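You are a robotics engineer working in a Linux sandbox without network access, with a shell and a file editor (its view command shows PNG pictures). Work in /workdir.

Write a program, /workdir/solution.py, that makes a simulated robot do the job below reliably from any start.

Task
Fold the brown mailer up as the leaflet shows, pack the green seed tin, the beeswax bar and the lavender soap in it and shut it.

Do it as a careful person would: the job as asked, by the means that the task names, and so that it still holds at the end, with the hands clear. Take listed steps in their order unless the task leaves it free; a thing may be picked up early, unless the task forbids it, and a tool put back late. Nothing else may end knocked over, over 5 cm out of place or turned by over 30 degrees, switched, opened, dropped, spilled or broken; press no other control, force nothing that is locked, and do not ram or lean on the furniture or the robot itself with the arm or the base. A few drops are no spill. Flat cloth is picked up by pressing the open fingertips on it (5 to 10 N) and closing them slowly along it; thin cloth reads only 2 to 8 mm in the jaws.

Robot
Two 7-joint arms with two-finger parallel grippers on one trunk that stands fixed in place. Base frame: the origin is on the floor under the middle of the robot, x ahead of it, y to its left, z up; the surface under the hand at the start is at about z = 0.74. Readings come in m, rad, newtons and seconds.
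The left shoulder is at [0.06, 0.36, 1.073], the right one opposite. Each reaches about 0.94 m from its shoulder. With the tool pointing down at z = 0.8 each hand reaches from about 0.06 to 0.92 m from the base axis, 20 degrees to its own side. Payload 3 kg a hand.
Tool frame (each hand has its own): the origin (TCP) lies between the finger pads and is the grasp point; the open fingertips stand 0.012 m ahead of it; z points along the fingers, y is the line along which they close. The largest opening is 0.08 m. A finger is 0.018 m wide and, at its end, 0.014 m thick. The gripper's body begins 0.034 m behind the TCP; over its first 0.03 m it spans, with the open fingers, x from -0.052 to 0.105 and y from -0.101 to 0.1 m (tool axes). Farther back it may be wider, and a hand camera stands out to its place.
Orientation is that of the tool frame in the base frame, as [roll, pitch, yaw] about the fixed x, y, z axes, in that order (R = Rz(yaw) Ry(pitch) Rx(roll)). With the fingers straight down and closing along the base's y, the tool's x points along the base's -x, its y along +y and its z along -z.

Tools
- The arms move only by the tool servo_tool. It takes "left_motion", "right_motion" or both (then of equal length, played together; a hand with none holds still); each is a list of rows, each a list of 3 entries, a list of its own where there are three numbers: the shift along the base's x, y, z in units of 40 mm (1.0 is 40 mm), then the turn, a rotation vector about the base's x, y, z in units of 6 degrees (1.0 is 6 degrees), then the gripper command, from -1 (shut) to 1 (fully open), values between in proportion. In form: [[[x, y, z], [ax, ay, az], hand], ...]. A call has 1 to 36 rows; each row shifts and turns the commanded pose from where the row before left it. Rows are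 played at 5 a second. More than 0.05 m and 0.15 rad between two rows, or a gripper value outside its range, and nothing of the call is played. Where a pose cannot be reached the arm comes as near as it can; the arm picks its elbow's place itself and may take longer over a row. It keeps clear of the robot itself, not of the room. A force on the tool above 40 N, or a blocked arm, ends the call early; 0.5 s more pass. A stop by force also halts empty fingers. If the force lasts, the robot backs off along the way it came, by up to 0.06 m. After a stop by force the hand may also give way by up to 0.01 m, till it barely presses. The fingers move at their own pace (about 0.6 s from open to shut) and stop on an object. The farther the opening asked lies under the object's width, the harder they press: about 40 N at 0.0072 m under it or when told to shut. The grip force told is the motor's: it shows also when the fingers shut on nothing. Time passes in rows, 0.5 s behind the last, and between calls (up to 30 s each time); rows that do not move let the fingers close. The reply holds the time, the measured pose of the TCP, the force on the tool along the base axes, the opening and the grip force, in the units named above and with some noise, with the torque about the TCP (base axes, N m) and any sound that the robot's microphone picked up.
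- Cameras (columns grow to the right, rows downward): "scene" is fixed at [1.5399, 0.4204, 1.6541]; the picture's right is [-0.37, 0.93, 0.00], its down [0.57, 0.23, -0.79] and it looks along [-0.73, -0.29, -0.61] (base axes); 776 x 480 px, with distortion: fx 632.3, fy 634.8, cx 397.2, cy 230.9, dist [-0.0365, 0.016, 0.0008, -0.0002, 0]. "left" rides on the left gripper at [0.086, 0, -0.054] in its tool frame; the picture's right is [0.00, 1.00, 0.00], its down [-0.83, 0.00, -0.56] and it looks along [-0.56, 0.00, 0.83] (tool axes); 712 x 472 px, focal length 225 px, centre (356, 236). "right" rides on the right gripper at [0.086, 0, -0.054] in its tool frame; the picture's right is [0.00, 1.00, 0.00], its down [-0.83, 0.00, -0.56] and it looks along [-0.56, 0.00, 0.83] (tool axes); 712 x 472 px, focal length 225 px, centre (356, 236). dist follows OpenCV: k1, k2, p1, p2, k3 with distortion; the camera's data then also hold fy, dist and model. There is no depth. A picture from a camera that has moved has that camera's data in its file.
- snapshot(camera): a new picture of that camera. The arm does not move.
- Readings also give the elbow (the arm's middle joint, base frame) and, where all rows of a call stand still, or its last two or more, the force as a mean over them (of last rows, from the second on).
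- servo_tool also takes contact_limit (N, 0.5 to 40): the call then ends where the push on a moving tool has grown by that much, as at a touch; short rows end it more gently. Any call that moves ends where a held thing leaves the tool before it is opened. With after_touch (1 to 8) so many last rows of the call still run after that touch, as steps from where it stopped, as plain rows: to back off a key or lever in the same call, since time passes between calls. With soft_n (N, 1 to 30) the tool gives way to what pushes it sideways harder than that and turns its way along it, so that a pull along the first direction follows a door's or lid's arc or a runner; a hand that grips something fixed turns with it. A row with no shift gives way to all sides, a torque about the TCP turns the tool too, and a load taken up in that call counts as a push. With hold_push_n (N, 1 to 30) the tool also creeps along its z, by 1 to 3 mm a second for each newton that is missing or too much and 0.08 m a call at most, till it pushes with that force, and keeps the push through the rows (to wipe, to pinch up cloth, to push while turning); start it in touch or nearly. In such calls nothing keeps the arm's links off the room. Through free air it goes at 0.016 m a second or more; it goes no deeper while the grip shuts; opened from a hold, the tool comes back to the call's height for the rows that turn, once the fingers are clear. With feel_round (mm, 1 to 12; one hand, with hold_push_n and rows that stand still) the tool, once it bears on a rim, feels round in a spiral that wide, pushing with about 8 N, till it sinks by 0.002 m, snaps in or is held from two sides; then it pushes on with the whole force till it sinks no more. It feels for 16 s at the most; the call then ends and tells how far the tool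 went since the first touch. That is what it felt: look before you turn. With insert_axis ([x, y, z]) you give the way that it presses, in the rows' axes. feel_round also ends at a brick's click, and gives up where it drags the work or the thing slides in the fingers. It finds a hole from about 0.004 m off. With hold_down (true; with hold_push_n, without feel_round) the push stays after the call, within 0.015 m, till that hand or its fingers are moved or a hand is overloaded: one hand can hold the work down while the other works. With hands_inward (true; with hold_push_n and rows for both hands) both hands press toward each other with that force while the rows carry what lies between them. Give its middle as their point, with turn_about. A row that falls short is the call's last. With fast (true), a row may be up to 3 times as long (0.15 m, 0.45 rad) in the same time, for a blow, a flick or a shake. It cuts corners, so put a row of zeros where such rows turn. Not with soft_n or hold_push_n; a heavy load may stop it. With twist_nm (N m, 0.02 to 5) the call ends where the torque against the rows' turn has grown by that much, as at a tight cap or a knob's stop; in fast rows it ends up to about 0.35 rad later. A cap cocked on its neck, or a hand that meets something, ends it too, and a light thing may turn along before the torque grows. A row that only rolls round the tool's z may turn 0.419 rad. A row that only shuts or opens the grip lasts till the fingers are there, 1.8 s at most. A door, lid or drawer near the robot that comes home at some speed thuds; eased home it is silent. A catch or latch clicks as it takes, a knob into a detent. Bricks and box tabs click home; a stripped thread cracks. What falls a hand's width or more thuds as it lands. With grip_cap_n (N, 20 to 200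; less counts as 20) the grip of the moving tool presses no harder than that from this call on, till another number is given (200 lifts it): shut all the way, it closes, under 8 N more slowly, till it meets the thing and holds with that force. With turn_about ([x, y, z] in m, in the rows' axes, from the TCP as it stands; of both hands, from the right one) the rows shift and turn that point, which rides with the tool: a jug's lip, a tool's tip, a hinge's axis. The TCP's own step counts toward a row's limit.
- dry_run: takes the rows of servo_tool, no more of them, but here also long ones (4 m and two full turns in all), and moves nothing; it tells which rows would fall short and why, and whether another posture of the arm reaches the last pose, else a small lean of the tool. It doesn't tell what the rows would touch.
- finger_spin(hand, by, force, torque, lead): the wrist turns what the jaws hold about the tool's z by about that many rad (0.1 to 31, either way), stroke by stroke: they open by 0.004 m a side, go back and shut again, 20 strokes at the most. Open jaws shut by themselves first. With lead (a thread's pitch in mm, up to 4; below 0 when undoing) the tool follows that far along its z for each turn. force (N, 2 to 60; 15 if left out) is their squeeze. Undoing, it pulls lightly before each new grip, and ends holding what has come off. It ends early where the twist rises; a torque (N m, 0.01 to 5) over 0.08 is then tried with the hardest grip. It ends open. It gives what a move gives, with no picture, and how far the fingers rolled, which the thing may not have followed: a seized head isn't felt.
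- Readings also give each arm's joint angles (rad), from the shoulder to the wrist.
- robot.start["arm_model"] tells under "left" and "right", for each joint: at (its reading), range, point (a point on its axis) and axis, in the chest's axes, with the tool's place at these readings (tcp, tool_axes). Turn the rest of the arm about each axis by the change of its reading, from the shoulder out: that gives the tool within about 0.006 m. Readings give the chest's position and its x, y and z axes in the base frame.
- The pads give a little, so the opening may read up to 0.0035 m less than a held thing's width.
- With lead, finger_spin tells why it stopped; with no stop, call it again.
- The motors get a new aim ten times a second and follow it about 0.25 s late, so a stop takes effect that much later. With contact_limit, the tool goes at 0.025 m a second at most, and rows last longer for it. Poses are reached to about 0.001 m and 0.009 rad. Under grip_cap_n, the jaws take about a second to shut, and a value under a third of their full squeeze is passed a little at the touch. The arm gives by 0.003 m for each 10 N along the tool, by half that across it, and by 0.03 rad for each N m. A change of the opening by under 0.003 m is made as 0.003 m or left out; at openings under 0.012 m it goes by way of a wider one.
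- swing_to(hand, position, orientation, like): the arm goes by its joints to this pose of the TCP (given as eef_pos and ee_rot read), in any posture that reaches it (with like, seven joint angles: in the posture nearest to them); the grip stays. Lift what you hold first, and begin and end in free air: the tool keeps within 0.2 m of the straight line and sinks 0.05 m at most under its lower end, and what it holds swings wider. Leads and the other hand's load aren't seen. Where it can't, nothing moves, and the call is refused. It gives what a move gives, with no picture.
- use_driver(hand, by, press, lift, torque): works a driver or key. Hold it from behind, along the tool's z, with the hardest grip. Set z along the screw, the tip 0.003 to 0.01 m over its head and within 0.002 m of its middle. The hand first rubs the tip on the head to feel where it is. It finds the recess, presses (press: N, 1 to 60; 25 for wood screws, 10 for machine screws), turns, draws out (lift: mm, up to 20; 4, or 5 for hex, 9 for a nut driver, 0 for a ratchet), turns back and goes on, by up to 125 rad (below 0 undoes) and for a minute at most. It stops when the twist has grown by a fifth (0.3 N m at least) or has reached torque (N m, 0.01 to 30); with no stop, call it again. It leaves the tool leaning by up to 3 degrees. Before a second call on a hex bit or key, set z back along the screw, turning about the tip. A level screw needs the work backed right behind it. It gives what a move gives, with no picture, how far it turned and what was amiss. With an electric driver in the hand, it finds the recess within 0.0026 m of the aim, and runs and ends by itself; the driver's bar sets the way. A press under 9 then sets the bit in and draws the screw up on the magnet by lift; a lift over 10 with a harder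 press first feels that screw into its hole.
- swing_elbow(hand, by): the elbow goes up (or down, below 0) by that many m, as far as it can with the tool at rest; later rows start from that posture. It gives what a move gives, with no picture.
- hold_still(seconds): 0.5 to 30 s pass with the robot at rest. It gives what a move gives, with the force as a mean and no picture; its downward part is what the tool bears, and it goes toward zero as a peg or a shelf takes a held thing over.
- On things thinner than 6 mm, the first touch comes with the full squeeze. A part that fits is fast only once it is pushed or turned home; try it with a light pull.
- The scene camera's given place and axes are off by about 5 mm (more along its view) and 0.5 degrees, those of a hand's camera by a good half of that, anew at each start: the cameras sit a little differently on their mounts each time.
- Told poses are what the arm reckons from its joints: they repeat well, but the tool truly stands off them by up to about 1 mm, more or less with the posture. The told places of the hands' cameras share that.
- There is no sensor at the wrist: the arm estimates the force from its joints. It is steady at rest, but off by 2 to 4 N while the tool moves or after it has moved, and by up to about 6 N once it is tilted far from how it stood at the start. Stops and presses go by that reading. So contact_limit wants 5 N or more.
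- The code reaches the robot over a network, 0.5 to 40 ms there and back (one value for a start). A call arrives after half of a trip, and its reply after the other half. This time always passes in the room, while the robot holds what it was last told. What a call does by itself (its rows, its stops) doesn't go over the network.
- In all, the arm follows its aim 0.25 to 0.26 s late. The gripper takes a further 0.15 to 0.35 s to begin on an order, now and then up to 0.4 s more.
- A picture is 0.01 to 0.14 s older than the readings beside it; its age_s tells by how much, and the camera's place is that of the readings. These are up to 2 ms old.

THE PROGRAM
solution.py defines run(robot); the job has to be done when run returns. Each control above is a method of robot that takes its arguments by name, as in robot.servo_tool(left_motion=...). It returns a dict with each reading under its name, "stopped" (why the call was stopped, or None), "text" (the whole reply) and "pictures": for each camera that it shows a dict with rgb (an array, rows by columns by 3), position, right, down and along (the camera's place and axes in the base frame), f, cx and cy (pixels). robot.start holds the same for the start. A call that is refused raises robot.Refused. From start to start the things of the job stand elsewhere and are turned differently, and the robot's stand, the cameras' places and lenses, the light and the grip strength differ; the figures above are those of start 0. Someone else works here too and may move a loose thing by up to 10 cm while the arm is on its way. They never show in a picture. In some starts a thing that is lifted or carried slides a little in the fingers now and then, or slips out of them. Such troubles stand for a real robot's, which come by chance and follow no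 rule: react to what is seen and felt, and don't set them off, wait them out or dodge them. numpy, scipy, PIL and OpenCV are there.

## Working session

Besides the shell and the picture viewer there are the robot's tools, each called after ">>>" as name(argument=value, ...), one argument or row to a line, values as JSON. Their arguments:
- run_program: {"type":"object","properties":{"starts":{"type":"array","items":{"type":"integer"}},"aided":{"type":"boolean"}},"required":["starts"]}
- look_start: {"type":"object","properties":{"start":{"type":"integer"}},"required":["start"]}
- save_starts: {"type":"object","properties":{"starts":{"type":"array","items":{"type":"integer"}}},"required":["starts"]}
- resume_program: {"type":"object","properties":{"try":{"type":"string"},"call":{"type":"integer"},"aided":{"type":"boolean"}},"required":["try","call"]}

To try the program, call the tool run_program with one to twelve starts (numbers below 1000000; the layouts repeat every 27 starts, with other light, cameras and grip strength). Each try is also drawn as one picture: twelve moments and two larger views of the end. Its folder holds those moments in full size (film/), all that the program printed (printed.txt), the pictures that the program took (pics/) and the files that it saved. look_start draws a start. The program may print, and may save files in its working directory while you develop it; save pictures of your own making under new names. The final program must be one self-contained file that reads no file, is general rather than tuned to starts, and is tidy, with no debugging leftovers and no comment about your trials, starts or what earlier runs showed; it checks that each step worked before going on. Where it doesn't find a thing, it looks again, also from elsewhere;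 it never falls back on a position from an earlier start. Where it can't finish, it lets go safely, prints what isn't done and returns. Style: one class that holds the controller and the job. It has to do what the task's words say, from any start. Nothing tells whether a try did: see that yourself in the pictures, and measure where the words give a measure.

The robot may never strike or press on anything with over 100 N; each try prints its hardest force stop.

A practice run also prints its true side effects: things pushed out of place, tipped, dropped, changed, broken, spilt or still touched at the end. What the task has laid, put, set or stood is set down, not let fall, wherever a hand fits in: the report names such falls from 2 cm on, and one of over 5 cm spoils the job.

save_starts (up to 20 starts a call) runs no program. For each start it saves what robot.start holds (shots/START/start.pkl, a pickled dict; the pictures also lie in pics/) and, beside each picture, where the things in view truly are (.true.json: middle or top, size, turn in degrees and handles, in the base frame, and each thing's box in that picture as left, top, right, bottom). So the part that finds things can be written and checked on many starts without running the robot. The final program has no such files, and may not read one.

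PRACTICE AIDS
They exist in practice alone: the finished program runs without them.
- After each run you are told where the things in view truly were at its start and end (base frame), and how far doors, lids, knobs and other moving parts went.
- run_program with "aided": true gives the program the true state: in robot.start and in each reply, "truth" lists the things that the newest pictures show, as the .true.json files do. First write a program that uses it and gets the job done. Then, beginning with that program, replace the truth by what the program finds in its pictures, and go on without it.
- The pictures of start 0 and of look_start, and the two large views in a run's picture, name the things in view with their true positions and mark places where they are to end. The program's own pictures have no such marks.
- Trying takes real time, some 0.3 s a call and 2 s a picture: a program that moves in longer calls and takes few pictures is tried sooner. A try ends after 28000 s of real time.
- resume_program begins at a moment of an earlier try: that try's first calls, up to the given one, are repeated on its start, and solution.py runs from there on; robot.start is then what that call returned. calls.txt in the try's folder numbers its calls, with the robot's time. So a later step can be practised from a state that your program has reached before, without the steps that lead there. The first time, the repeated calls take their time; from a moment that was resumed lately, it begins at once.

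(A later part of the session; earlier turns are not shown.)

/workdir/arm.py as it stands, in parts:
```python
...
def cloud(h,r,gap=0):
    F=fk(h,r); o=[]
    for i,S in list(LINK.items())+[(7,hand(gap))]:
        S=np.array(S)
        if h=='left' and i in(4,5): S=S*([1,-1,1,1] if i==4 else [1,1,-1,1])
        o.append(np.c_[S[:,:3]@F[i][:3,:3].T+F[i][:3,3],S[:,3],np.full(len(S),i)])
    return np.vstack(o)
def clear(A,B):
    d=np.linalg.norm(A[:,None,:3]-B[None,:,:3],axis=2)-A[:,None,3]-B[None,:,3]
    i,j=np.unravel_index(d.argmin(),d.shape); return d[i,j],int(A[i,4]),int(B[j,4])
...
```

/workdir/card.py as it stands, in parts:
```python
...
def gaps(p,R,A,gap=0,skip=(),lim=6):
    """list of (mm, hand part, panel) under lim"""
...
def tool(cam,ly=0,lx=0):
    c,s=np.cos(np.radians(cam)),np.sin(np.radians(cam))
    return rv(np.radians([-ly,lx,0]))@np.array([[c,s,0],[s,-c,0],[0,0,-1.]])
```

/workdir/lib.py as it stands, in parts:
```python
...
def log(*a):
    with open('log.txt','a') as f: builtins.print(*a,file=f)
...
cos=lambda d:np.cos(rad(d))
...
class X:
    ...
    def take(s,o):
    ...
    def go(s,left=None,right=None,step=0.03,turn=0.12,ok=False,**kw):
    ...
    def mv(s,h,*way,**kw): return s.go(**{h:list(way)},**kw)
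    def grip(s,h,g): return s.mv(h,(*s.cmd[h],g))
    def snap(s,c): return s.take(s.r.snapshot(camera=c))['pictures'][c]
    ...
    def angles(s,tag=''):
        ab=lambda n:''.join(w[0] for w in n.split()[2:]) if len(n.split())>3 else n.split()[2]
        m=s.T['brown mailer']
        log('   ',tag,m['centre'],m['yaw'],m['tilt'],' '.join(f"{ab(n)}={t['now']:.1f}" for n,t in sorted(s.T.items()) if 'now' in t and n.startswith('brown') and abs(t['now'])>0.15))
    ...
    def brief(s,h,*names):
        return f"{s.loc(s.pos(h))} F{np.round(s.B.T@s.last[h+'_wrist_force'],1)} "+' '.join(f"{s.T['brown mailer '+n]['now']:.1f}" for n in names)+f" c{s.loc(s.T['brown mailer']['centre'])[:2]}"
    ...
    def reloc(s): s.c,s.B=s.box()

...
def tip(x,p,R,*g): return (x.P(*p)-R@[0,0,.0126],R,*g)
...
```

```bash
cd /workdir && cat card.py && cat last.sh
```

```text
"""dev model: mailer panels (mm, mailer frame) and hand distance field"""
import numpy as np, cv2
from scipy.spatial.transform import Rotation as Rot
def rv(v): return Rot.from_rotvec(v).as_matrix()
def sym(h): return h+[(-a,b) for a,b in h[::-1]]
def symy(h): return h+[(a,-b) for a,b in h[::-1]]
EAR=[(90,2.7),(133,2.7),(137,6.7),(137,39.3),(112,53.4),(90,55)]
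PAN={'base':(None,None,None,sym([(93.3,-51.5),(93.3,51.5)])),
 'fw':('base',(0,-51.5),(0,-1),sym([(90,-51.5),(90,-108.7)])),
 'bw':('base',(0,51.5),(0,1),sym([(90,51.5),(90,109.5)])),
 'lid':('bw',(0,109.5),(0,1),sym([(82,109.5),(82,209.1)])),
 'tuck':('lid',(0,209.1),(0,1),sym([(81,209.1),(81,235),(74,252),(58,260)]))}
for s,n in((1,'R'),(-1,'L')):
    m=lambda P:[(s*a,b) for a,b in P]
    PAN['fe'+n]=('fw',(90*s,0),(s,0),m([(a,-51.5-b) for a,b in EAR]))
    PAN['be'+n]=('bw',(90*s,0),(s,0),m([(a,51.5+b) for a,b in EAR]))
    PAN['ow'+n]=('base',(93.3*s,0),(s,0),m(symy([(93.3,52.7),(151.3,52.7)])))
    PAN['top'+n]=('ow'+n,(151.3*s,0),(s,0),m(symy([(151.3,48.5),(158.2,48.5)])))
    PAN['iw'+n]=('top'+n,(158.2*s,0),(s,0),m(symy([(158.2,48.5),(214.6,45.6),(214.6,10.5),(217.6,10.5)])))
    PAN['wing'+n]=('lid',(82*s,0),(s,0),m([(82,112.5),(90,114),(98,117),(106,123),(114,131),(123,143),(130.5,155),(130.5,187),(82,202)]))
def poses(A):
    T={}
    for n,(par,h,d,_) in PAN.items():
        if par is None: T[n]=(np.eye(3),np.zeros(3)); continue
        Q=rv(np.cross([*d,0],[0,0,1])*np.radians(A.get(n,0))); h=np.array([*h,1.5]); R,t=T[par]
        T[n]=(R@Q,t+R@(h-Q@h))
    return T
def sample(P,st=5):
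    P=np.array(P,float); o=[a+(b-a)*t for a,b in zip(P,np.roll(P,-1,0)) for t in np.linspace(0,1,int(np.linalg.norm(b-a)/3)+1,endpoint=False)]
    o+=[(a,b) for a in np.arange(P[:,0].min(),P[:,0].max(),st) for b in np.arange(P[:,1].min(),P[:,1].max(),st) if cv2.pointPolygonTest(P.astype('f4'),(float(a),float(b)),False)>0]
    return np.c_[np.array(o),np.full(len(o),1.5)]
PTS={n:sample(p[3]) for n,p in PAN.items()}
def rbox(q,c,h,r):
    d=np.abs(q-c)-(np.array(h)-r); return np.linalg.norm(np.maximum(d,0),axis=-1)+np.minimum(d.max(-1),0)-r
def sdf(q,gap=0):
    a=q.copy(); a[:,1]=np.abs(a[:,1])-gap/2; th=np.clip(12+(-6-a[:,2])*.5,12,26); u=a.copy(); u[:,1]-=th/2
    fin=np.maximum(rbox(u*[1,0,1],(0,0,-11),(9.8,99,23.6),2),np.abs(u[:,1])-th/2)
    t=np.clip(((q-[32,0,-100])@[58,0,25])/3989,0,1)[:,None]
    return {'fin':fin,'body':np.minimum(rbox(q,(0,0,-72),(21,101,38),6),rbox(q,(0,0,-105),(31,40,15),10)),'block':rbox(q,(-41,0,-60),(11,17,20),2),
      'cam':np.minimum(rbox(q,(95,0,-67),(20,16,20),12),np.linalg.norm(q-[32,0,-100]-t*[58,0,25],axis=1)-8),'wrist':rbox(q,(0,0,-180),(46,46,80),40)}
HP=np.array([(x,y,-37) for x in(-28,28) for y in(-98,98)]+[(x,y,-107) for x in(-28,28) for y in(-98,98)]+[(-52,y,z) for y in(-17,17) for z in(-40,-80)]+[(95+20*np.cos(a),y,-67+20*np.sin(a)) for a in np.arange(0,6.2,.78) for y in(-15,15)])
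def gaps(p,R,A,gap=0,skip=(),lim=6):
    """list of (mm, hand part, panel) under lim"""
    o=[]
    for n,(Q,t) in poses(A).items():
        for k,d in sdf((PTS[n]@Q.T+t-p)@R,gap).items():
            if d.min()-1.5<lim and (k,n) not in skip: o.append((round(d.min()-1.5),k,n))
    z=(HP@R.T+p)[:,2].min()
    if z<lim: o.append((round(z),'hand','table'))
    return ' '.join(f'{k}/{n}:{d}' for d,k,n in sorted(o))
def tool(cam,ly=0,lx=0):
    c,s=np.cos(np.radians(cam)),np.sin(np.radians(cam))
    return rv(np.radians([-ly,lx,0]))@np.array([[c,s,0],[s,-c,0],[0,0,-1.]])
#!/bin/bash
d=$(ls -d /workdir/runs/* | sort -V | tail -1); echo $d; cat $d/log.txt | cut -c1-${1:-200}
```

```bash
cd /workdir && ls pics | tail -50; ls runs | tail -5; ls runs/038_start14 runs/038_start14/pics; cat arm.py
```

```text
cal.pkl
l.png
m0.png
m1.png
m2.png
o.png
034_start14
035_start14
036_start14
037_start14
038_start14
runs/038_start14:
calls.txt
film
film.png
joints.txt
log.txt
pics
printed.txt
solution.py

runs/038_start14/pics:
111_scene.json
111_scene.png
124_scene.json
124_scene.png
134_scene.json
134_scene.png
"""dev model: Panda FK/IK, sphere clouds, card panels"""
import numpy as np
from scipy.spatial.transform import Rotation as Rot
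DH=[(0,0,0),(0,0,-np.pi/2),(0,.316,np.pi/2),(.0825,0,np.pi/2),(-.0825,.384,-np.pi/2),(0,0,np.pi/2),(.088,0,np.pi/2)]
SG={'left':np.array([-1,1,-1,-1,-1,-1,-1.]),'right':np.array([1,1,1,-1,1,-1,1.])}
OF=np.array([0,0,0,0,0,np.pi,0.])
SH={'left':np.array([.06,.36,1.073]),'right':np.array([.06,-.36,1.073])}
LO=np.array([-2.862,-1.728,-2.862,.105,-2.862,-.576,-3.648]);HI=np.array([2.862,1.728,2.862,3.037,2.862,3.124,2.077])
HOME=np.array([.2,-.1,.1,2.3,0,.9,.3])
def fk(h,r):
    q=SG[h]*r+OF; T=np.eye(4); T[:3,3]=SH[h]; out=[]
    for (a,d,al),t in zip(DH,q):
        c,s,ca,sa=np.cos(t),np.sin(t),np.cos(al),np.sin(al)
        T=T@np.array([[c,-s,0,a],[s*ca,c*ca,-sa,-sa*d],[s*sa,c*sa,ca,ca*d],[0,0,0,1]]); out.append(T)
    out.append(T@np.array([[-1,0,0,0],[0,-1,0,0],[0,0,1,.207],[0,0,0,1.]])); return out
def ik(h,p,R,r=None,it=40,pull=.05):
    r=HOME.copy() if r is None else np.array(r,float)
    for i in range(it):
        F=fk(h,r); e=np.r_[p-F[7][:3,3],.2*Rot.from_matrix(R@F[7][:3,:3].T).as_rotvec()]
        if i>2 and np.linalg.norm(e)<2e-4: break
        J=np.array([np.r_[np.cross(T[:3,2],F[7][:3,3]-T[:3,3]),.2*T[:3,2]]*s for T,s in zip(F,SG[h])]).T
        Ji=J.T@np.linalg.inv(J@J.T+1e-4*np.eye(6)); e*=min(1,.08/np.linalg.norm(e))
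        r=np.clip(r+Ji@e+((np.eye(7)-Ji@J)@(HOME-r)*pull*[1,1,1,1,1,1,0] if i<3 else 0),LO,HI)
    F=fk(h,r); return r,np.linalg.norm(np.r_[p-F[7][:3,3],.2*Rot.from_matrix(R@F[7][:3,:3].T).as_rotvec()])
def cap(a,b,r,n): return [(*(np.array(a)+(np.array(b)-np.array(a))*t),r) for t in np.linspace(0,1,n)]
LINK={1:cap((0,0,-.06),(0,0,.06),.065,3),2:cap((0,0,-.22),(0,0,-.05),.062,4),3:cap((0,0,-.06),(0,0,.06),.062,3),
      4:cap((0,0,-.31),(0,0,-.21),.06,3)+cap((0,.07,-.2),(0,.085,-.05),.035,4)+[(0,.075,0,.052)],5:cap((0,0,-.01),(0,0,.015),.05,2)+[(.045,.02,0,.052)],6:cap((0,0,-.045),(0,0,.07),.045,4)}
def hand(gap=0):
    o=[]
    for y in np.linspace(-.085,.085,9):
        for z in(-.05,-.07,-.09,-.108): 
            for x in(-.016,.016): o.append((x,y,z,.016))
    for y in(-.009,.009):
        for z in(-.048,-.072): o.append((-.044,y,z,.008))
    o+=[(.095,0,-.067,.021),(.06,0,-.085,.012),(.04,0,-.095,.012)]
    for s in(-1,1):
        for z,r in((.005,.008),(-.008,.0095),(-.022,.012)): o.append((0,s*(gap/2+r*.9),z,r))
    return o
def cloud(h,r,gap=0):
    F=fk(h,r); o=[]
    for i,S in list(LINK.items())+[(7,hand(gap))]:
        S=np.array(S)
        if h=='left' and i in(4,5): S=S*([1,-1,1,1] if i==4 else [1,1,-1,1])
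        o.append(np.c_[S[:,:3]@F[i][:3,:3].T+F[i][:3,3],S[:,3],np.full(len(S),i)])
    return np.vstack(o)
def clear(A,B):
    d=np.linalg.norm(A[:,None,:3]-B[None,:,:3],axis=2)-A[:,None,3]-B[None,:,3]
    i,j=np.unravel_index(d.argmin(),d.shape); return d[i,j],int(A[i,4]),int(B[j,4])
if __name__=='__main__':
    import json,glob
    np.set_printoptions(precision=3,suppress=True,linewidth=200)
    for f in sorted(glob.glob('runs/*/joints.txt')):
        r={}
        for n,l in enumerate(open(f)):
            v=json.loads(l); o=[]
            for h,(p,e,j) in(('left',v[:3]),('right',v[3:])):
                F=fk(h,np.array(j)); R=Rot.from_euler('xyz',e).as_matrix()
                r[h],err=ik(h,np.array(p),R,r.get(h,j))
                o+=[np.round(np.linalg.norm(F[7][:3,3]-p),4),np.round(Rot.from_matrix(R@F[7][:3,:3].T).magnitude(),3),np.round(np.abs(r[h]-j).max(),2)]
            if n%6==0 or 'start18' in f or n>38 or '020' in f: print(f[5:8],n,*o,clear(cloud('left',np.array(v[2])),cloud('right',np.array(v[5]))))
```

View /workdir/start0/pics/000_scene.png

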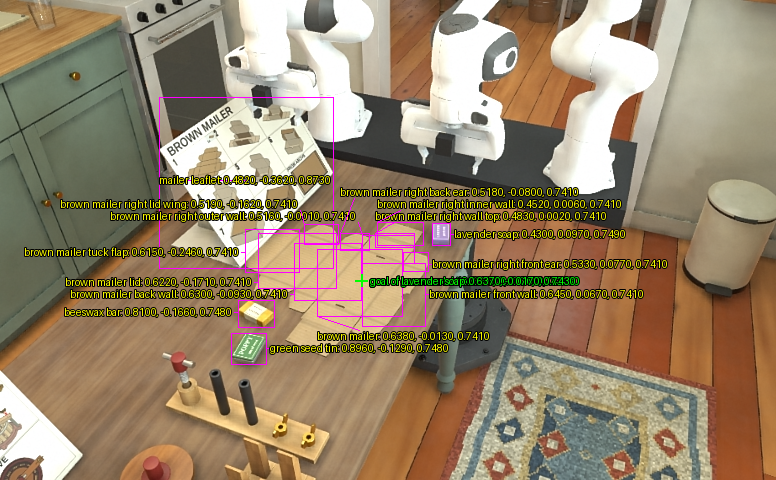

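View /workdir/runs/038_start14/pics/134_scene.png

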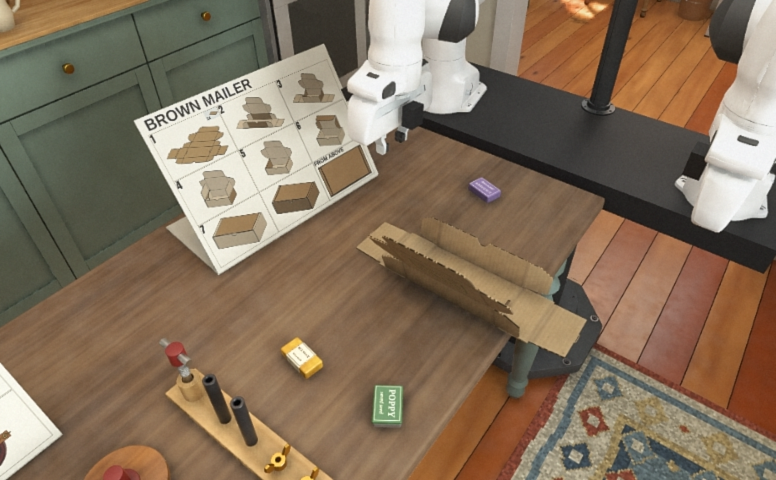

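```bash
cd /workdir && cat runs/038_start14/log.txt; tail -5 runs/038_start14/calls.txt; python3 -c "
import json
T=json.load(open('shots/14/pics/000_scene.true.json'))
for t in (T if isinstance(T,list) else T.get('things',T)): print(t)
" | cut -c1-420
```

```text
    off [0.585, -0.009, 0.741] 0.0 0 bw=138.3 fw=61.8 lbe=-5.6 lfe=-10.9 llw=0.4 low=4.1 lid=-37.4 rbe=-5.1 rfe=-10.6 rlw=0.6 tf=0.3
    out [0.585, -0.009, 0.741] 0.0 0 bw=141.7 fw=61.8 lbe=-11.2 lfe=-10.9 llw=0.4 low=4.1 lid=-17.1 rbe=-11.2 rfe=-10.6 rlw=0.6 tf=-0.3
70 [ 1.4 28.3 36.5] F[-0.3  5.2 11.2] 142.1 -17.1 73.0 -10.9 -12.4 c[ 0. -1.] [  0.6 -83.5  50.2] F[-2.8  0.2 -3.1]  c[ 0. -1.]
90 [ 1.4 28.2 36.5] F[-0.4  5.1 11.1] 142.3 -17.1 92.1 -10.9 -12.8 c[ 0. -1.] [  0.5 -67.5  53.4] F[-0.6 -1.5 -4. ]  c[ 0. -1.]
110 [ 1.4 28.4 36.7] F[-0.6  5.5 11.6] 141.8 -23.0 110.3 -10.9 -12.6 c[ 0. -1.] [  0.4 -52.   51.1] F[-0.9 -3.5 -0.5]  c[ 0. -1.]
125 [ 1.5 28.5 36.8] F[-0.8  6.  12.1] 141.4 -26.8 123.8 -10.9 -11.8 c[ 0. -1.] [  0.5 -41.4  46.1] F[-1.6 -4.6  1. ]  c[ 0. -1.]
135 [ 1.5 28.7 37. ] F[-1.1  6.6 12.3] 141.0 -29.0 133.4 -10.9 -11.1 c[ 0. -1.] [  0.8 -34.8  40.9] F[-3.6 -5.6  0. ]  c[ 0. -1.]
141 [ 1.5 28.7 37. ] F[-1.1  6.9 12.7] 140.9 -30.0 138.2 -10.9 -10.7 c[ 0. -1.] [  0.6 -31.6  38.3] F[-2.6 -5.1  1.8]  c[ 0. -1.]
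146 [ 1.5 28.8 37.2] F[-0.4  6.5 12.2] 140.5 -30.3 141.8 -12.4 -10.3 c[ 0. -1.] [  0.4 -30.4  36.7] F[-6.  -7.5  6.3]  c[ 0. -1.]
    held [0.586, -0.009, 0.741] 0.0 0 bw=140.5 fw=143.0 lbe=-9.9 lfe=-16.4 llw=0.4 low=4.1 lid=-30.3 rbe=-9.9 rfe=-16.4 rlw=0.6 tf=-0.3
    released [0.585, -0.008, 0.747] 0.0 6 bw=79.3 fw=84.2 lbe=-1.1 lfe=-11.1 llw=0.4 low=4.1 lid=-16.4 rbe=-0.9 rfe=-11.1 rlw=0.6 row=1.1 tf=-0.3
    grip [0.584, -0.008, 0.747] 0.0 5 bw=78.2 fw=80.7 lbe=-1.0 lfe=-11.1 llw=0.4 low=2.6 lwt=2.4 lid=-16.4 rbe=-0.9 rfe=-11.1 rlw=0.6 row=0.9 tf=-0.3
    free [0.598, 0.042, 0.741] -90.0 0 bw=75.2 fw=80.7 lbe=-1.0 lfe=-11.1 llw=0.4 low=0.6 lwt=1.2 lid=-16.3 rbe=-0.9 rfe=-11.1 rlw=0.6 row=0.7 tf=-0.3
99 192.9 s servo_tool
100 198.5 s servo_tool
101 199.6 s servo_tool
102 202.4 s servo_tool
103 202.4 s snapshot
{'name': 'brown mailer', 'centre': [0.621, -0.043, 0.742], 'size': [0.186, 0.103, 0.003], 'yaw': 172.0, 'tilt': 0, 'foot_top_z': [0.74, 0.743], 'box': [362, 233, 472, 313]}
{'name': 'green seed tin', 'centre': [0.871, 0.072, 0.748], 'size': [0.061, 0.043, 0.017], 'yaw': 52.0, 'tilt': 0, 'foot_top_z': [0.74, 0.757], 'box': [366, 375, 404, 422]}
{'name': 'brown mailer inside', 'top': [0.621, -0.047, 0.743], 'size': [0.142, 0.076], 'yaw': 172.0}
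{'name': 'beeswax bar', 'centre': [0.893, -0.077, 0.748], 'size': [0.066, 0.034, 0.017], 'yaw': 81.0, 'tilt': 0, 'foot_top_z': [0.74, 0.757], 'box': [281, 337, 322, 379]}
{'name': 'lavender soap', 'centre': [0.347, -0.061, 0.749], 'size': [0.062, 0.04, 0.018], 'yaw': -107.0, 'tilt': 0, 'foot_top_z': [0.74, 0.758], 'box': [468, 178, 501, 203]}
{'name': 'mailer leaflet', 'centre': [0.632, -0.403, 0.873], 'size': [0.42, 0.193, 0.265], 'yaw': 174.0, 'tilt': 0, 'foot_top_z': [0.74, 1.005], 'box': [133, 44, 379, 275]}
{'name': 'brown mailer front wall', 'centre': [0.633, 0.037, 0.742], 'moves': 'turns', 'axis': [0.99, -0.15, 0.0], 'pivot': [0.629, 0.008, 0.742], 'now': 0.0, 'shut_open': [90.0, 0.0], 'box': [404, 259, 495, 332]}
{'name': 'brown mailer right front ear', 'centre': [0.522, 0.052, 0.742], 'handles': [[0.504, 0.05, 0.742]], 'moves': 'turns', 'axis': [0.15, 0.99, 0.0], 'pivot': [0.544, 0.051, 0.742], 'now': -0.0, 'shut_open': [90.0, 0.0], 'box': [472, 249, 503, 274]}
{'name': 'brown mailer tuck flap', 'centre': [0.587, -0.275, 0.742], 'handles': [[0.585, -0.292, 0.742]], 'moves': 'turns', 'axis': [-0.99, 0.15, 0.0], 'pivot': [0.591, -0.25, 0.742], 'now': -0.0, 'shut_open': [90.0, 0.0], 'box': [303, 193, 371, 235]}
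{'name': 'brown mailer right lid wing', 'centre': [0.496, -0.186, 0.742], 'handles': [[0.475, -0.193, 0.742]], 'moves': 'turns', 'axis': [0.15, 0.99, 0.0], 'pivot': [0.517, -0.187, 0.742], 'now': 0.0, 'shut_open': [90.0, 0.0], 'box': [376, 194, 410, 221]}
{'name': 'brown mailer left front ear', 'centre': [0.744, 0.019, 0.742], 'handles': [[0.76, 0.013, 0.742]], 'moves': 'turns', 'axis': [-0.15, -0.99, 0.0], 'pivot': [0.722, 0.025, 0.742], 'now': -0.0, 'shut_open': [90.0, 0.0], 'box': [387, 313, 428, 343]}
{'name': 'brown mailer lid', 'centre': [0.598, -0.201, 0.742], 'moves': 'turns', 'axis': [-0.99, 0.15, 0.0], 'pivot': [0.606, -0.151, 0.741], 'now': 0.0, 'shut_open': [90.0, 0.0], 'box': [312, 200, 406, 262]}
{'name': 'brown mailer right back ear', 'centre': [0.499, -0.105, 0.741], 'handles': [[0.482, -0.099, 0.741]], 'moves': 'turns', 'axis': [0.15, 0.99, 0.0], 'pivot': [0.521, -0.11, 0.741], 'now': 0.0, 'shut_open': [90.0, 0.0], 'box': [411, 213, 444, 233]}
{'name': 'brown mailer back wall', 'centre': [0.61, -0.123, 0.741], 'moves': 'turns', 'axis': [-0.99, 0.15, 0.0], 'pivot': [0.614, -0.094, 0.741], 'now': 0.0, 'shut_open': [90.0, 0.0], 'box': [342, 220, 430, 281]}
{'name': 'brown mailer left lid wing', 'centre': [0.7, -0.216, 0.742], 'handles': [[0.718, -0.229, 0.742]], 'moves': 'turns', 'axis': [-0.15, -0.99, 0.0], 'pivot': [0.68, -0.211, 0.742], 'now': 0.0, 'shut_open': [90.0, 0.0], 'box': [300, 239, 344, 266]}
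{'name': 'brown mailer right outer wall', 'centre': [0.5, -0.025, 0.742], 'moves': 'turns', 'axis': [0.15, 0.99, 0.0], 'pivot': [0.529, -0.029, 0.742], 'now': -0.0, 'shut_open': [90.0, 0.0], 'box': [432, 218, 492, 259]}
```

```bash
cd /workdir && cat > t.py <<'E'
from card import *
sin=lambda d:np.sin(np.radians(d)); cos=lambda d:np.cos(np.radians(d))
def ear(side,s,th,r,z,R,wa=85):
    up=np.array([0,s*cos(wa),sin(wa)]); inn=np.array([0,-s*sin(wa),cos(wa)]); out=np.array([side,0,0.])
    d=out*cos(th)+inn*sin(th); n=out*sin(th)-inn*cos(th)
    w=12*abs(n@R[:,1])+9.6*abs(n@R[:,0])
    t=np.array([side*90,s*51.5,1.5])+up*z+r*d+n*(1.5+w)
    return t-12.6*R[:,2]
for ly,z in((-12,24),(-20,24),(-20,30)):
  R=tool(-90,ly)
  print(ly,z)
  for th in(-15,0,30,60,90,120,150,165):
    wa=75 if th<=0 else 88 if th<100 else 78
    p=ear(1,1,th,32,z,R,82); A=dict(fw=85,bw=wa,lid=-16,beR=max(th,0),feR=-11)
    print(th,p.round(),gaps(p,R,A,lim=10))
for ly,lx,z in((-10,10,24),(0,20,24)):
  R=tool(0,ly,lx)
  print(ly,z)
  for th in(-25,0,30,60,90,120,150,165):
    p=ear(1,-1,th,30,z,R,86); A=dict(fw=86,bw=80,lid=-16,beR=100,feR=max(th,-11))
    print(th,p.round(),gaps(p,R,A,lim=10))
E
python3 t.py
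```

```text
-12 24
-15 [117.  73.  35.] block/wingR:-12 body/lid:-8 body/wingR:-8 fin/beR:-8 fin/wingR:-6 fin/bw:5 fin/lid:8 body/bw:9
0 [122.  63.  36.] block/wingR:-12 fin/beR:-8 body/lid:1 body/wingR:1 fin/wingR:2 cam/feR:8
30 [125.  50.  38.] block/wingR:-9 fin/beR:-5 body/lid:-3 body/wingR:-3 fin/wingR:2 cam/feR:9
60 [120.  33.  40.] block/wingR:-9 fin/beR:-3
90 [104.  21.  42.] fin/beR:-2 block/wingR:1 block/lid:4
120 [88. 17. 43.] fin/beR:2
150 [70. 23. 42.] fin/beR:1
165 [63. 31. 41.] fin/beR:3 block/lid:6 block/wingR:6
-20 24
-15 [118.  71.  34.] block/wingR:-12 fin/beR:-10 body/lid:-2 body/wingR:-2 fin/wingR:-2 cam/feR:0 fin/bw:5 fin/lid:8 body/bw:9
0 [122.  60.  36.] block/wingR:-7 cam/feR:-7 fin/beR:-7 fin/wingR:7 body/lid:8 body/wingR:8
30 [125.  47.  38.] block/wingR:-12 fin/beR:-8 cam/feR:-4 body/lid:4 body/wingR:4 fin/wingR:7
60 [120.  31.  40.] fin/beR:-4 block/wingR:-2 cam/feR:2
90 [104.  19.  42.] fin/beR:-1
120 [88. 15. 42.] fin/beR:2
150 [70. 22. 41.] fin/beR:1
165 [62. 30. 40.] fin/beR:2 cam/fw:3
-20 30
-15 [118.  72.  40.] block/wingR:-11 fin/beR:-9 fin/wingR:-3 body/lid:1 body/wingR:1 cam/feR:3 fin/bw:8 fin/lid:9
0 [122.  61.  42.] fin/beR:-7 block/wingR:-5 cam/feR:-3 fin/wingR:5
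30 [125.  48.  43.] block/wingR:-12 fin/beR:-5 cam/feR:1 body/lid:5 body/wingR:5 fin/wingR:5
60 [120.  32.  46.] fin/beR:-2 block/wingR:-1 cam/feR:7
90 [104.  20.  48.] fin/beR:0
120 [88. 16. 48.] fin/beR:2
150 [70. 23. 47.] fin/beR:2
165 [62. 31. 46.] fin/beR:2 cam/fw:6
-10 24
-25 [112. -83.  36.] fin/feR:7
0 [122. -69.  37.] fin/feR:-1
30 [126. -55.  38.] fin/feR:1
60 [121. -37.  39.] fin/feR:0
90 [103. -25.  40.] fin/feR:0 fin/fw:6 body/wingR:8
120 [ 91. -22.  40.] fin/feR:-1 body/wingR:4 body/lid:7 fin/fw:8 body/fw:9
150 [ 75. -26.  40.] fin/feR:-4 fin/fw:2 body/fw:6 body/wingR:8 body/feR:9 body/lid:9
165 [ 67. -33.  39.] fin/feR:-6 fin/fw:-4 body/fw:6 body/feR:9
0 24
-25 [115. -80.  35.] fin/feR:1
0 [124. -67.  36.] fin/feR:-4
30 [129. -53.  37.] fin/feR:0
60 [123. -35.  39.] fin/feR:1 body/wingR:6
90 [105. -23.  39.] body/wingR:-7 fin/feR:0
120 [ 92. -20.  40.] body/wingR:-11 fin/feR:1 body/lid:3
150 [ 76. -24.  39.] body/wingR:-9 body/lid:-6 fin/feR:1 fin/fw:9 body/bw:10 body/fw:10
165 [ 69. -31.  39.] body/wingR:-4 body/lid:-2 fin/feR:0 fin/fw:1 body/bw:7 body/fw:7 body/beR:9 body/feR:9
```

```bash
cd /workdir && cat > t.py <<'E'
from card import *
sin=lambda d:np.sin(np.radians(d)); cos=lambda d:np.cos(np.radians(d))
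def ear(side,s,th,r,z,R,wa=85):
    up=np.array([0,s*cos(wa),sin(wa)]); inn=np.array([0,-s*sin(wa),cos(wa)]); out=np.array([side,0,0.])
    d=out*cos(th)+inn*sin(th); n=out*sin(th)-inn*cos(th)
    w=12*abs(n@R[:,1])+9.6*abs(n@R[:,0])
    t=np.array([side*90,s*51.5,1.5])+up*z+r*d+n*(1.5+w)
    return t-12.6*R[:,2]
for th,r,z,ly,lx,wa in((-20,42,26,-5,22,76),(0,36,26,-5,22,76),(0,36,26,-8,22,90),(30,33,26,-10,22,90),(60,32,26,-12,20,90),(90,32,26,-15,12,88),(120,32,26,-15,5,85),(150,30,26,-15,0,80),(165,30,26,-15,0,76)):
    R=tool(-90,ly,lx)
    p=ear(1,1,th,r,z,R,wa); A=dict(fw=85,bw=wa,lid=-16,beR=max(th,0),feR=-11)
    print(th,p.round(),gaps(p,R,A,lim=10))
for th,r,z,cam,ly,lx in((-28,32,24,0,-10,10),(0,30,24,0,-10,10),(60,30,24,0,-10,10),(90,30,24,0,-10,5),(120,30,26,0,-8,0),(150,30,30,0,-5,0),(165,30,32,0,-3,0)):
    R=tool(cam,ly,lx)
    p=ear(1,-1,th,r,z,R,86); A=dict(fw=86,bw=80,lid=-16,beR=100,feR=max(th,-11))
    print(th,p.round(),gaps(p,R,A,lim=10))
E
python3 t.py
```

```text
-20 [130.  82.  32.] body/wingR:-16 body/lid:-10 fin/wingR:3 fin/beR:5
0 [131.  68.  35.] body/wingR:-6 fin/beR:-6 body/lid:2 fin/wingR:3 block/wingR:7
0 [131.  61.  39.] body/wingR:-15 body/lid:-10 fin/beR:-3 fin/wingR:2 body/tuck:9
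30 [131.  47.  39.] body/wingR:-1 fin/beR:0 body/lid:4 block/wingR:6 fin/wingR:6
60 [125.  29.  39.] block/wingR:-4 fin/beR:0
90 [106.  17.  40.] fin/beR:0 block/wingR:5
120 [89. 15. 43.] fin/beR:0
150 [72. 25. 44.] fin/beR:1
165 [64. 35. 44.] fin/beR:1 cam/fw:8
-28 [113. -85.  36.] fin/feR:9
0 [122. -69.  37.] fin/feR:-1
60 [121. -37.  39.] fin/feR:0
90 [102. -25.  40.] fin/feR:0 fin/fw:5 body/wingR:8
120 [ 89. -21.  42.] fin/feR:-3 body/lid:3 body/wingR:3
150 [ 72. -25.  46.] fin/feR:0 body/lid:4 body/wingR:4
165 [ 65. -32.  48.] fin/feR:0 fin/fw:7 body/lid:8 body/wingR:8
```

```bash
cd /workdir && cat >> lib.py <<'E'

def ear(x,side,s,th,r,z,R,wa=85):
    up=np.array([0,s*cos(wa),sin(wa)]); inn=np.array([0,-s*sin(wa),cos(wa)]); out=np.array([side,0,0.])
    d=out*cos(th)+inn*sin(th); n=out*sin(th)-inn*cos(th); L=x.B.T@R
    w=12*abs(n@L[:,1])+9.6*abs(n@L[:,0])
    return tip(x,np.array([side*90,s*51.5,1.5])+up*z+r*d+n*(1.5+w),R)
E
cat > solution.py <<'E'
import sys,os
sys.path.insert(0,'/workdir')
from lib import *
@guarded
def run(robot):
    x=X(robot) if 'left_eef_pos' in robot.start else None
    if x is None:
        robot.start.update(robot.hold_still(seconds=.5)); x=X(robot)
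    P=x.P; x.snap('scene'); x.reloc(); B=x.B
    for side,w,h in((1,'right','left'),(-1,'left','right')):
        S='right' if side>0 else 'left'; N=('back wall','lid','front wall',S+' back ear',S+' front ear')
        out=90-90*side
        H=tool(B,180-out,-4,-side*25)
        R0=tool(B,-90,-5,22*side)
        x.go(**{h:[(*tip(x,(-side*85,-57,110),H),-.3)],w:[(*tip(x,(side*175,30,110),R0),-1)]})
        x.mv(h,tip(x,(-side*58,-54,38),H),step=.015); x.grip(h,-1); x.angles('grip'); x.reloc()
        E=lambda th,r,z,ly,lx,wa:ear(x,side,1,th,r,z,tool(B,-90,ly,lx*side),wa)
        x.mv(w,tip(x,(side*158,55,26),R0),tip(x,(side*156,78,26),R0),tip(x,(side*132,78,26),R0),step=.012); log('behind',x.brief(w,*N)); x.snap('scene')
        W=[(0,36,26,-8,22,85),(30,33,26,-10,22,88),(60,32,26,-12,20,90),(90,32,26,-15,12,88),(120,32,26,-15,5,85),(140,30,26,-15,0,82),(155,30,26,-15,0,80),(165,30,26,-15,0,78)]
        for a in W:
            x.mv(w,E(*a),step=.008); log(a[0],x.brief(w,*N))
        x.take(robot.hold_still(seconds=10)); x.snap('scene'); x.angles('held')
        x.mv(w,E(*W[5]),E(*W[4]),E(*W[3]),step=.008); log('back',x.brief(w,*N))
        x.mv(w,tip(x,(side*118,10,30),tool(B,-90,-15,12*side)),tip(x,(side*130,-20,90),tool(B,-90,-15,12*side)),step=.012); x.angles('free')
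        F=lambda th,r,z,ly,lx:ear(x,side,-1,th,r,z,tool(B,out,ly,lx*side),86)
        W=[(-28,32,24,-10,10),(0,30,24,-10,10),(30,30,24,-10,10),(60,30,24,-10,10),(90,30,24,-10,5),(120,30,26,-8,0),(140,30,29,-6,0),(155,30,31,-4,0),(165,30,32,-3,0)]
        p,R=F(*W[0]); x.mv(w,(p+[0,0,.06],R),(p,R),step=.02)
        for a in W[1:]:
            x.mv(w,F(*a),step=.008); log(a[0],x.brief(w,*N))
        x.take(robot.hold_still(seconds=10)); x.snap('scene'); x.angles('held')
        x.mv(w,F(*W[6]),F(*W[5]),F(*W[4]),step=.008); log('back',x.brief(w,*N))
        R=x.cmd[w][1]
        x.mv(w,tip(x,(side*118,-25,30),R),tip(x,(side*130,-30,100),R),step=.012); x.angles('free'); x.snap('scene')
        x.grip(h,-.3); x.mv(h,tip(x,(-side*85,-57,100),H),step=.015); x.angles('let go'); x.reloc(); B=x.B
E
```

```text
(no output)
```

>>> resume_program(
  try="038_start14",
  call=102,
  aided=true,
)

```text
start 14: the program ran to its end; ended at 216 s after 10 calls; force stops 0; side effects: swap box front is still touched; swap box right dust is still touched; swap box right back ear is still touched; swap box left dust is still touched; picture: runs/039_start14/film.png
truly, at the start (base frame, m): brown mailer middle [0.621, -0.043, 0.742], turned 172.0 degrees; green seed tin middle [0.871, 0.072, 0.748], turned 52.0 degrees; brown mailer inside top [0.621, -0.047, 0.743], turned 172.0 degrees; beeswax bar middle [0.893, -0.077, 0.748], turned 81.0 degrees; lavender soap middle [0.347, -0.061, 0.749], turned -107.0 degrees; mailer leaflet middle [0.632, -0.403, 0.873], turned 174.0 degrees; brown mailer front wall middle [0.633, 0.037, 0.742], turned to 0.0 degrees (shut 90.0, open 0.0); brown mailer right front ear middle [0.522, 0.052, 0.742], turned to -0.0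 degrees (shut 90.0, open 0.0); brown mailer tuck flap middle [0.587, -0.275, 0.742], turned to -0.0 degrees (shut 90.0, open 0.0); brown mailer right lid wing middle [0.496, -0.186, 0.742], turned to 0.0 degrees (shut 90.0, open 0.0); brown mailer left front ear middle [0.744, 0.019, 0.742], turned to -0.0 degrees (shut 90.0, open 0.0); brown mailer lid middle [0.598, -0.201, 0.742], turned to 0.0 degrees (shut 90.0, open 0.0); brown mailer right back ear middle [0.499, -0.105, 0.741], turned to 0.0 degrees (shut 90.0, open 0.0); brown mailer back wall middle [0.61, -0.123, 0.741], turned to 0.0 degrees (shut 90.0, open 0.0); brown mailer left lid wing middle [0.7, -0.216, 0.742], turned to 0.0 degrees (shut 90.0, open 0.0); brown mailer right outer wall middle [0.5, -0.025, 0.742], turned to -0.0 degrees (shut 90.0, open 0.0)
truly, at the end (base frame, m): brown mailer middle [0.595, 0.05, 0.745], turned -88.0 degrees; green seed tin middle [0.879, 0.083, 0.748], turned 35.0 degrees; brown mailer inside top [0.599, 0.05, 0.746], turned -88.0 degrees; beeswax bar middle [0.893, -0.077, 0.748], turned 81.0 degrees; lavender soap middle [0.346, -0.061, 0.749], turned -107.0 degrees; brown mailer right back ear middle [0.629, -0.052, 0.773], turned to 49.4 degrees (shut 90.0, open 0.0); brown mailer right outer wall middle [0.6, -0.072, 0.745], turned to -7.7 degrees (shut 90.0, open 0.0); brown mailer left front ear middle [0.535, 0.161, 0.768], turned to -11.1 degrees (shut 90.0, open 0.0); brown mailer right wall top middle [0.601, -0.104, 0.742], turned to 3.8 degrees (shut 90.0, open 0.0); brown mailer front wall middle [0.543, 0.049, 0.773], turned to 89.7 degrees (shut 90.0, open 0.0); brown mailer right lid wing middle [0.649, -0.047, 0.855], turned to 1.4 degrees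 (shut 90.0, open 0.0); brown mailer right inner wall middle [0.602, -0.136, 0.741], turned to 2.0 degrees (shut 90.0, open 0.0); brown mailer right front ear middle [0.543, -0.063, 0.776], turned to -11.0 degrees (shut 90.0, open 0.0); brown mailer left outer wall middle [0.59, 0.173, 0.742], turned to 1.9 degrees (shut 90.0, open 0.0); brown mailer left back ear middle [0.638, 0.165, 0.768], turned to -1.0 degrees (shut 90.0, open 0.0); brown mailer left wall top middle [0.589, 0.205, 0.742], turned to 1.2 degrees (shut 90.0, open 0.0)
truly, parts that move: brown mailer front wall turns from 90 (shut) to 0 (open) degrees: 0 at the start, 0 to 143 on the way, 89.7 at the end; brown mailer right front ear turns from 90 (shut) to 0 (open) degrees: -0 at the start, -16.4 to -0 on the way, -11 at the end; brown mailer tuck flap turns from 90 (shut) to 0 (open) degrees: -0 at the start, -0.3 to 0.3 on the way, -0.3 at the end; brown mailer right lid wing turns from 90 (shut) to 0 (open) degrees: 0 at the start, -3.6 to 1.4 on the way, 1.4 at the end; brown mailer left front ear turns from 90 (shut) to 0 (open) degrees: -0 at the start, -16.4 to -0 on the way, -11.1 at the end; brown mailer lid turns from 90 (shut) to 0 (open) degrees: 0 at the start, -41.7 to 0 on the way, -16.3 at the end; brown mailer right back ear turns from 90 (shut) to 0 (open) degrees: 0 at the start, -12.8 to 49.4 on the way, 49.4 at the end; brown mailer back wall turns from 90 (shut) to 0 (open) degrees: 0 at the start, 0 to 142.3 on the way, 98.8 at the end
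```

```bash
cd /workdir && ./last.sh
```

```text
/workdir/runs/039_start14
    grip [0.6, 0.044, 0.742] -88.0 0 bw=74.5 fw=85.9 lbe=-1.0 lfe=-11.1 low=0.4 lwt=1.2 lid=-16.3 rbe=-0.9 rfe=-11.1 rlw=0.6 row=0.5 tf=-0.3
behind [137.   77.4  37.7] F[-0.5 -1.   0.1] 69.9 -16.3 85.7 1.4 -11.1 c[0. 0.]
0 [133.1  64.6  40.3] F[3.5 1.8 1.8] 79.4 -16.3 86.3 11.4 -11.1 c[-2.  -0.9]
30 [131.7  47.5  40.2] F[1.9 1.  1.5] 91.5 -16.3 86.5 23.8 -11.1 c[-1.  0.]
60 [127.   31.7  40.1] F[4.6 5.  0.8] 93.6 -16.3 87.4 46.1 -11.1 c[-0.1 -3. ]
  short 10 right [  9.0147 -11.6753   5.3943] []
ABORT
```

View /workdir/runs/039_start14/film.png

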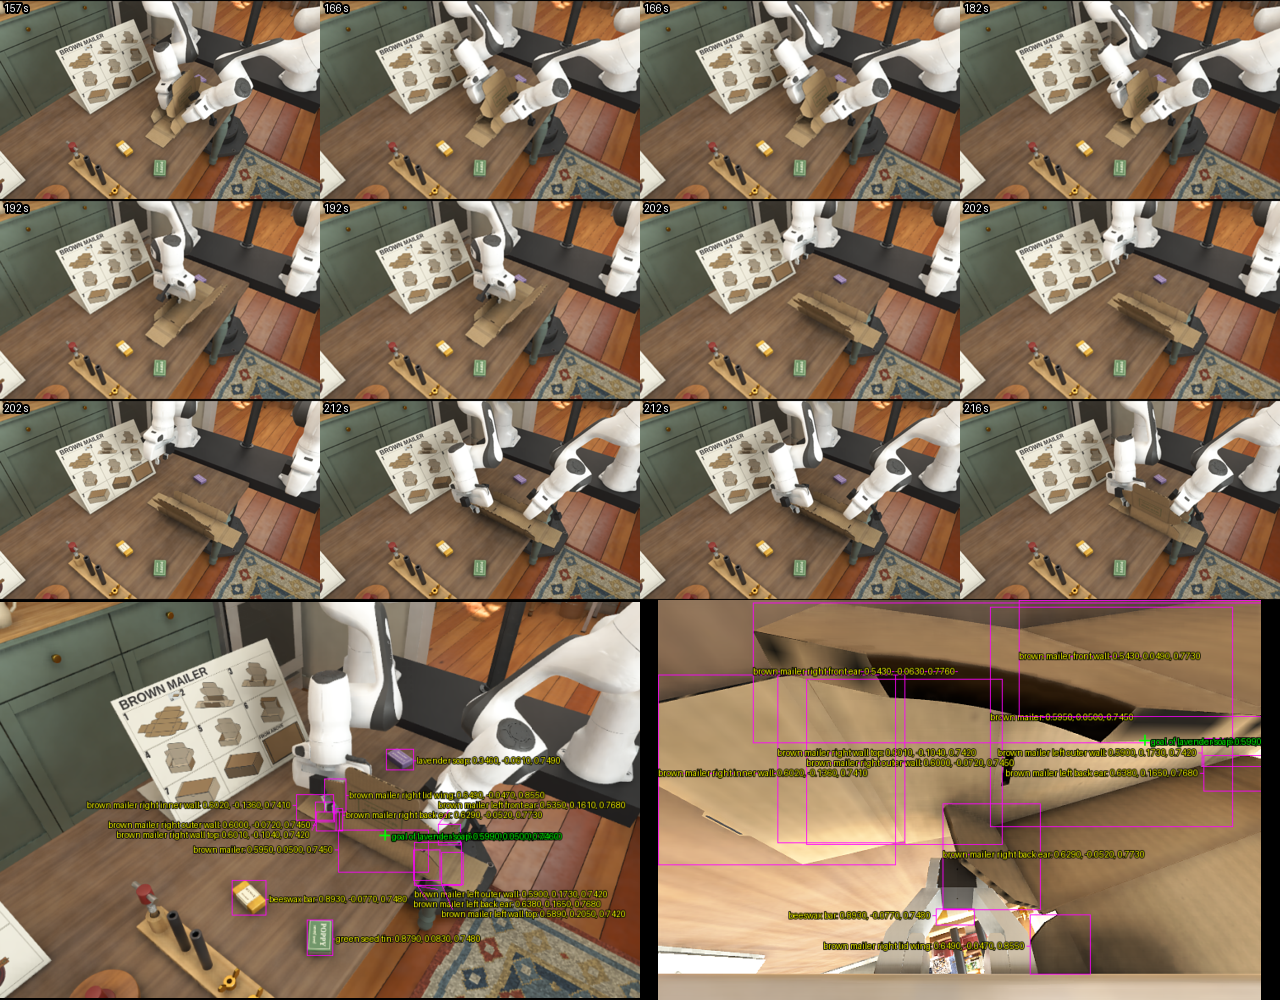

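```bash
cd /workdir && tail -4 runs/039_start14/joints.txt; cat runs/039_start14/printed.txt | tail; python3 -c "
import json,arm,numpy as np
v=json.loads(open('runs/039_start14/joints.txt').readlines()[-1])
print(arm.clear(arm.cloud('left',np.array(v[2])),arm.cloud('right',np.array(v[5]))))"
```

```text
[[0.5427, 0.1069, 0.7892], [3.077, 0.431, 1.577], [-0.367, 0.677, 0.71, 2.347, -0.161, 0.091, -1.201], [0.6692, -0.0868, 0.7803], [2.747, 0.122, 3.091], [-0.019, 0.794, 0.429, 1.906, 0.147, 0.253, 0.145]]
[[0.543, 0.1068, 0.7891], [3.077, 0.427, 1.576], [-0.361, 0.675, 0.707, 2.346, -0.161, 0.091, -1.199], [0.6521, -0.086, 0.7802], [2.749, 0.157, 3.079], [-0.016, 0.764, 0.436, 1.988, 0.154, 0.164, 0.152]]
[[0.5421, 0.1063, 0.7887], [3.082, 0.43, 1.569], [-0.37, 0.679, 0.716, 2.346, -0.162, 0.099, -1.208], [0.6361, -0.0818, 0.7801], [2.784, 0.194, 3.065], [0.063, 0.723, 0.377, 2.054, 0.152, 0.087, 0.204]]
[[0.5406, 0.1125, 0.7893], [3.093, 0.433, 1.59], [-0.394, 0.677, 0.726, 2.356, -0.157, 0.101, -1.206], [0.6298, -0.0735, 0.7859], [2.878, 0.257, 3.037], [0.319, 0.667, 0.154, 2.08, 0.138, 0.047, 0.356]]
(np.float64(0.08528348921083899), 7, 7)
```

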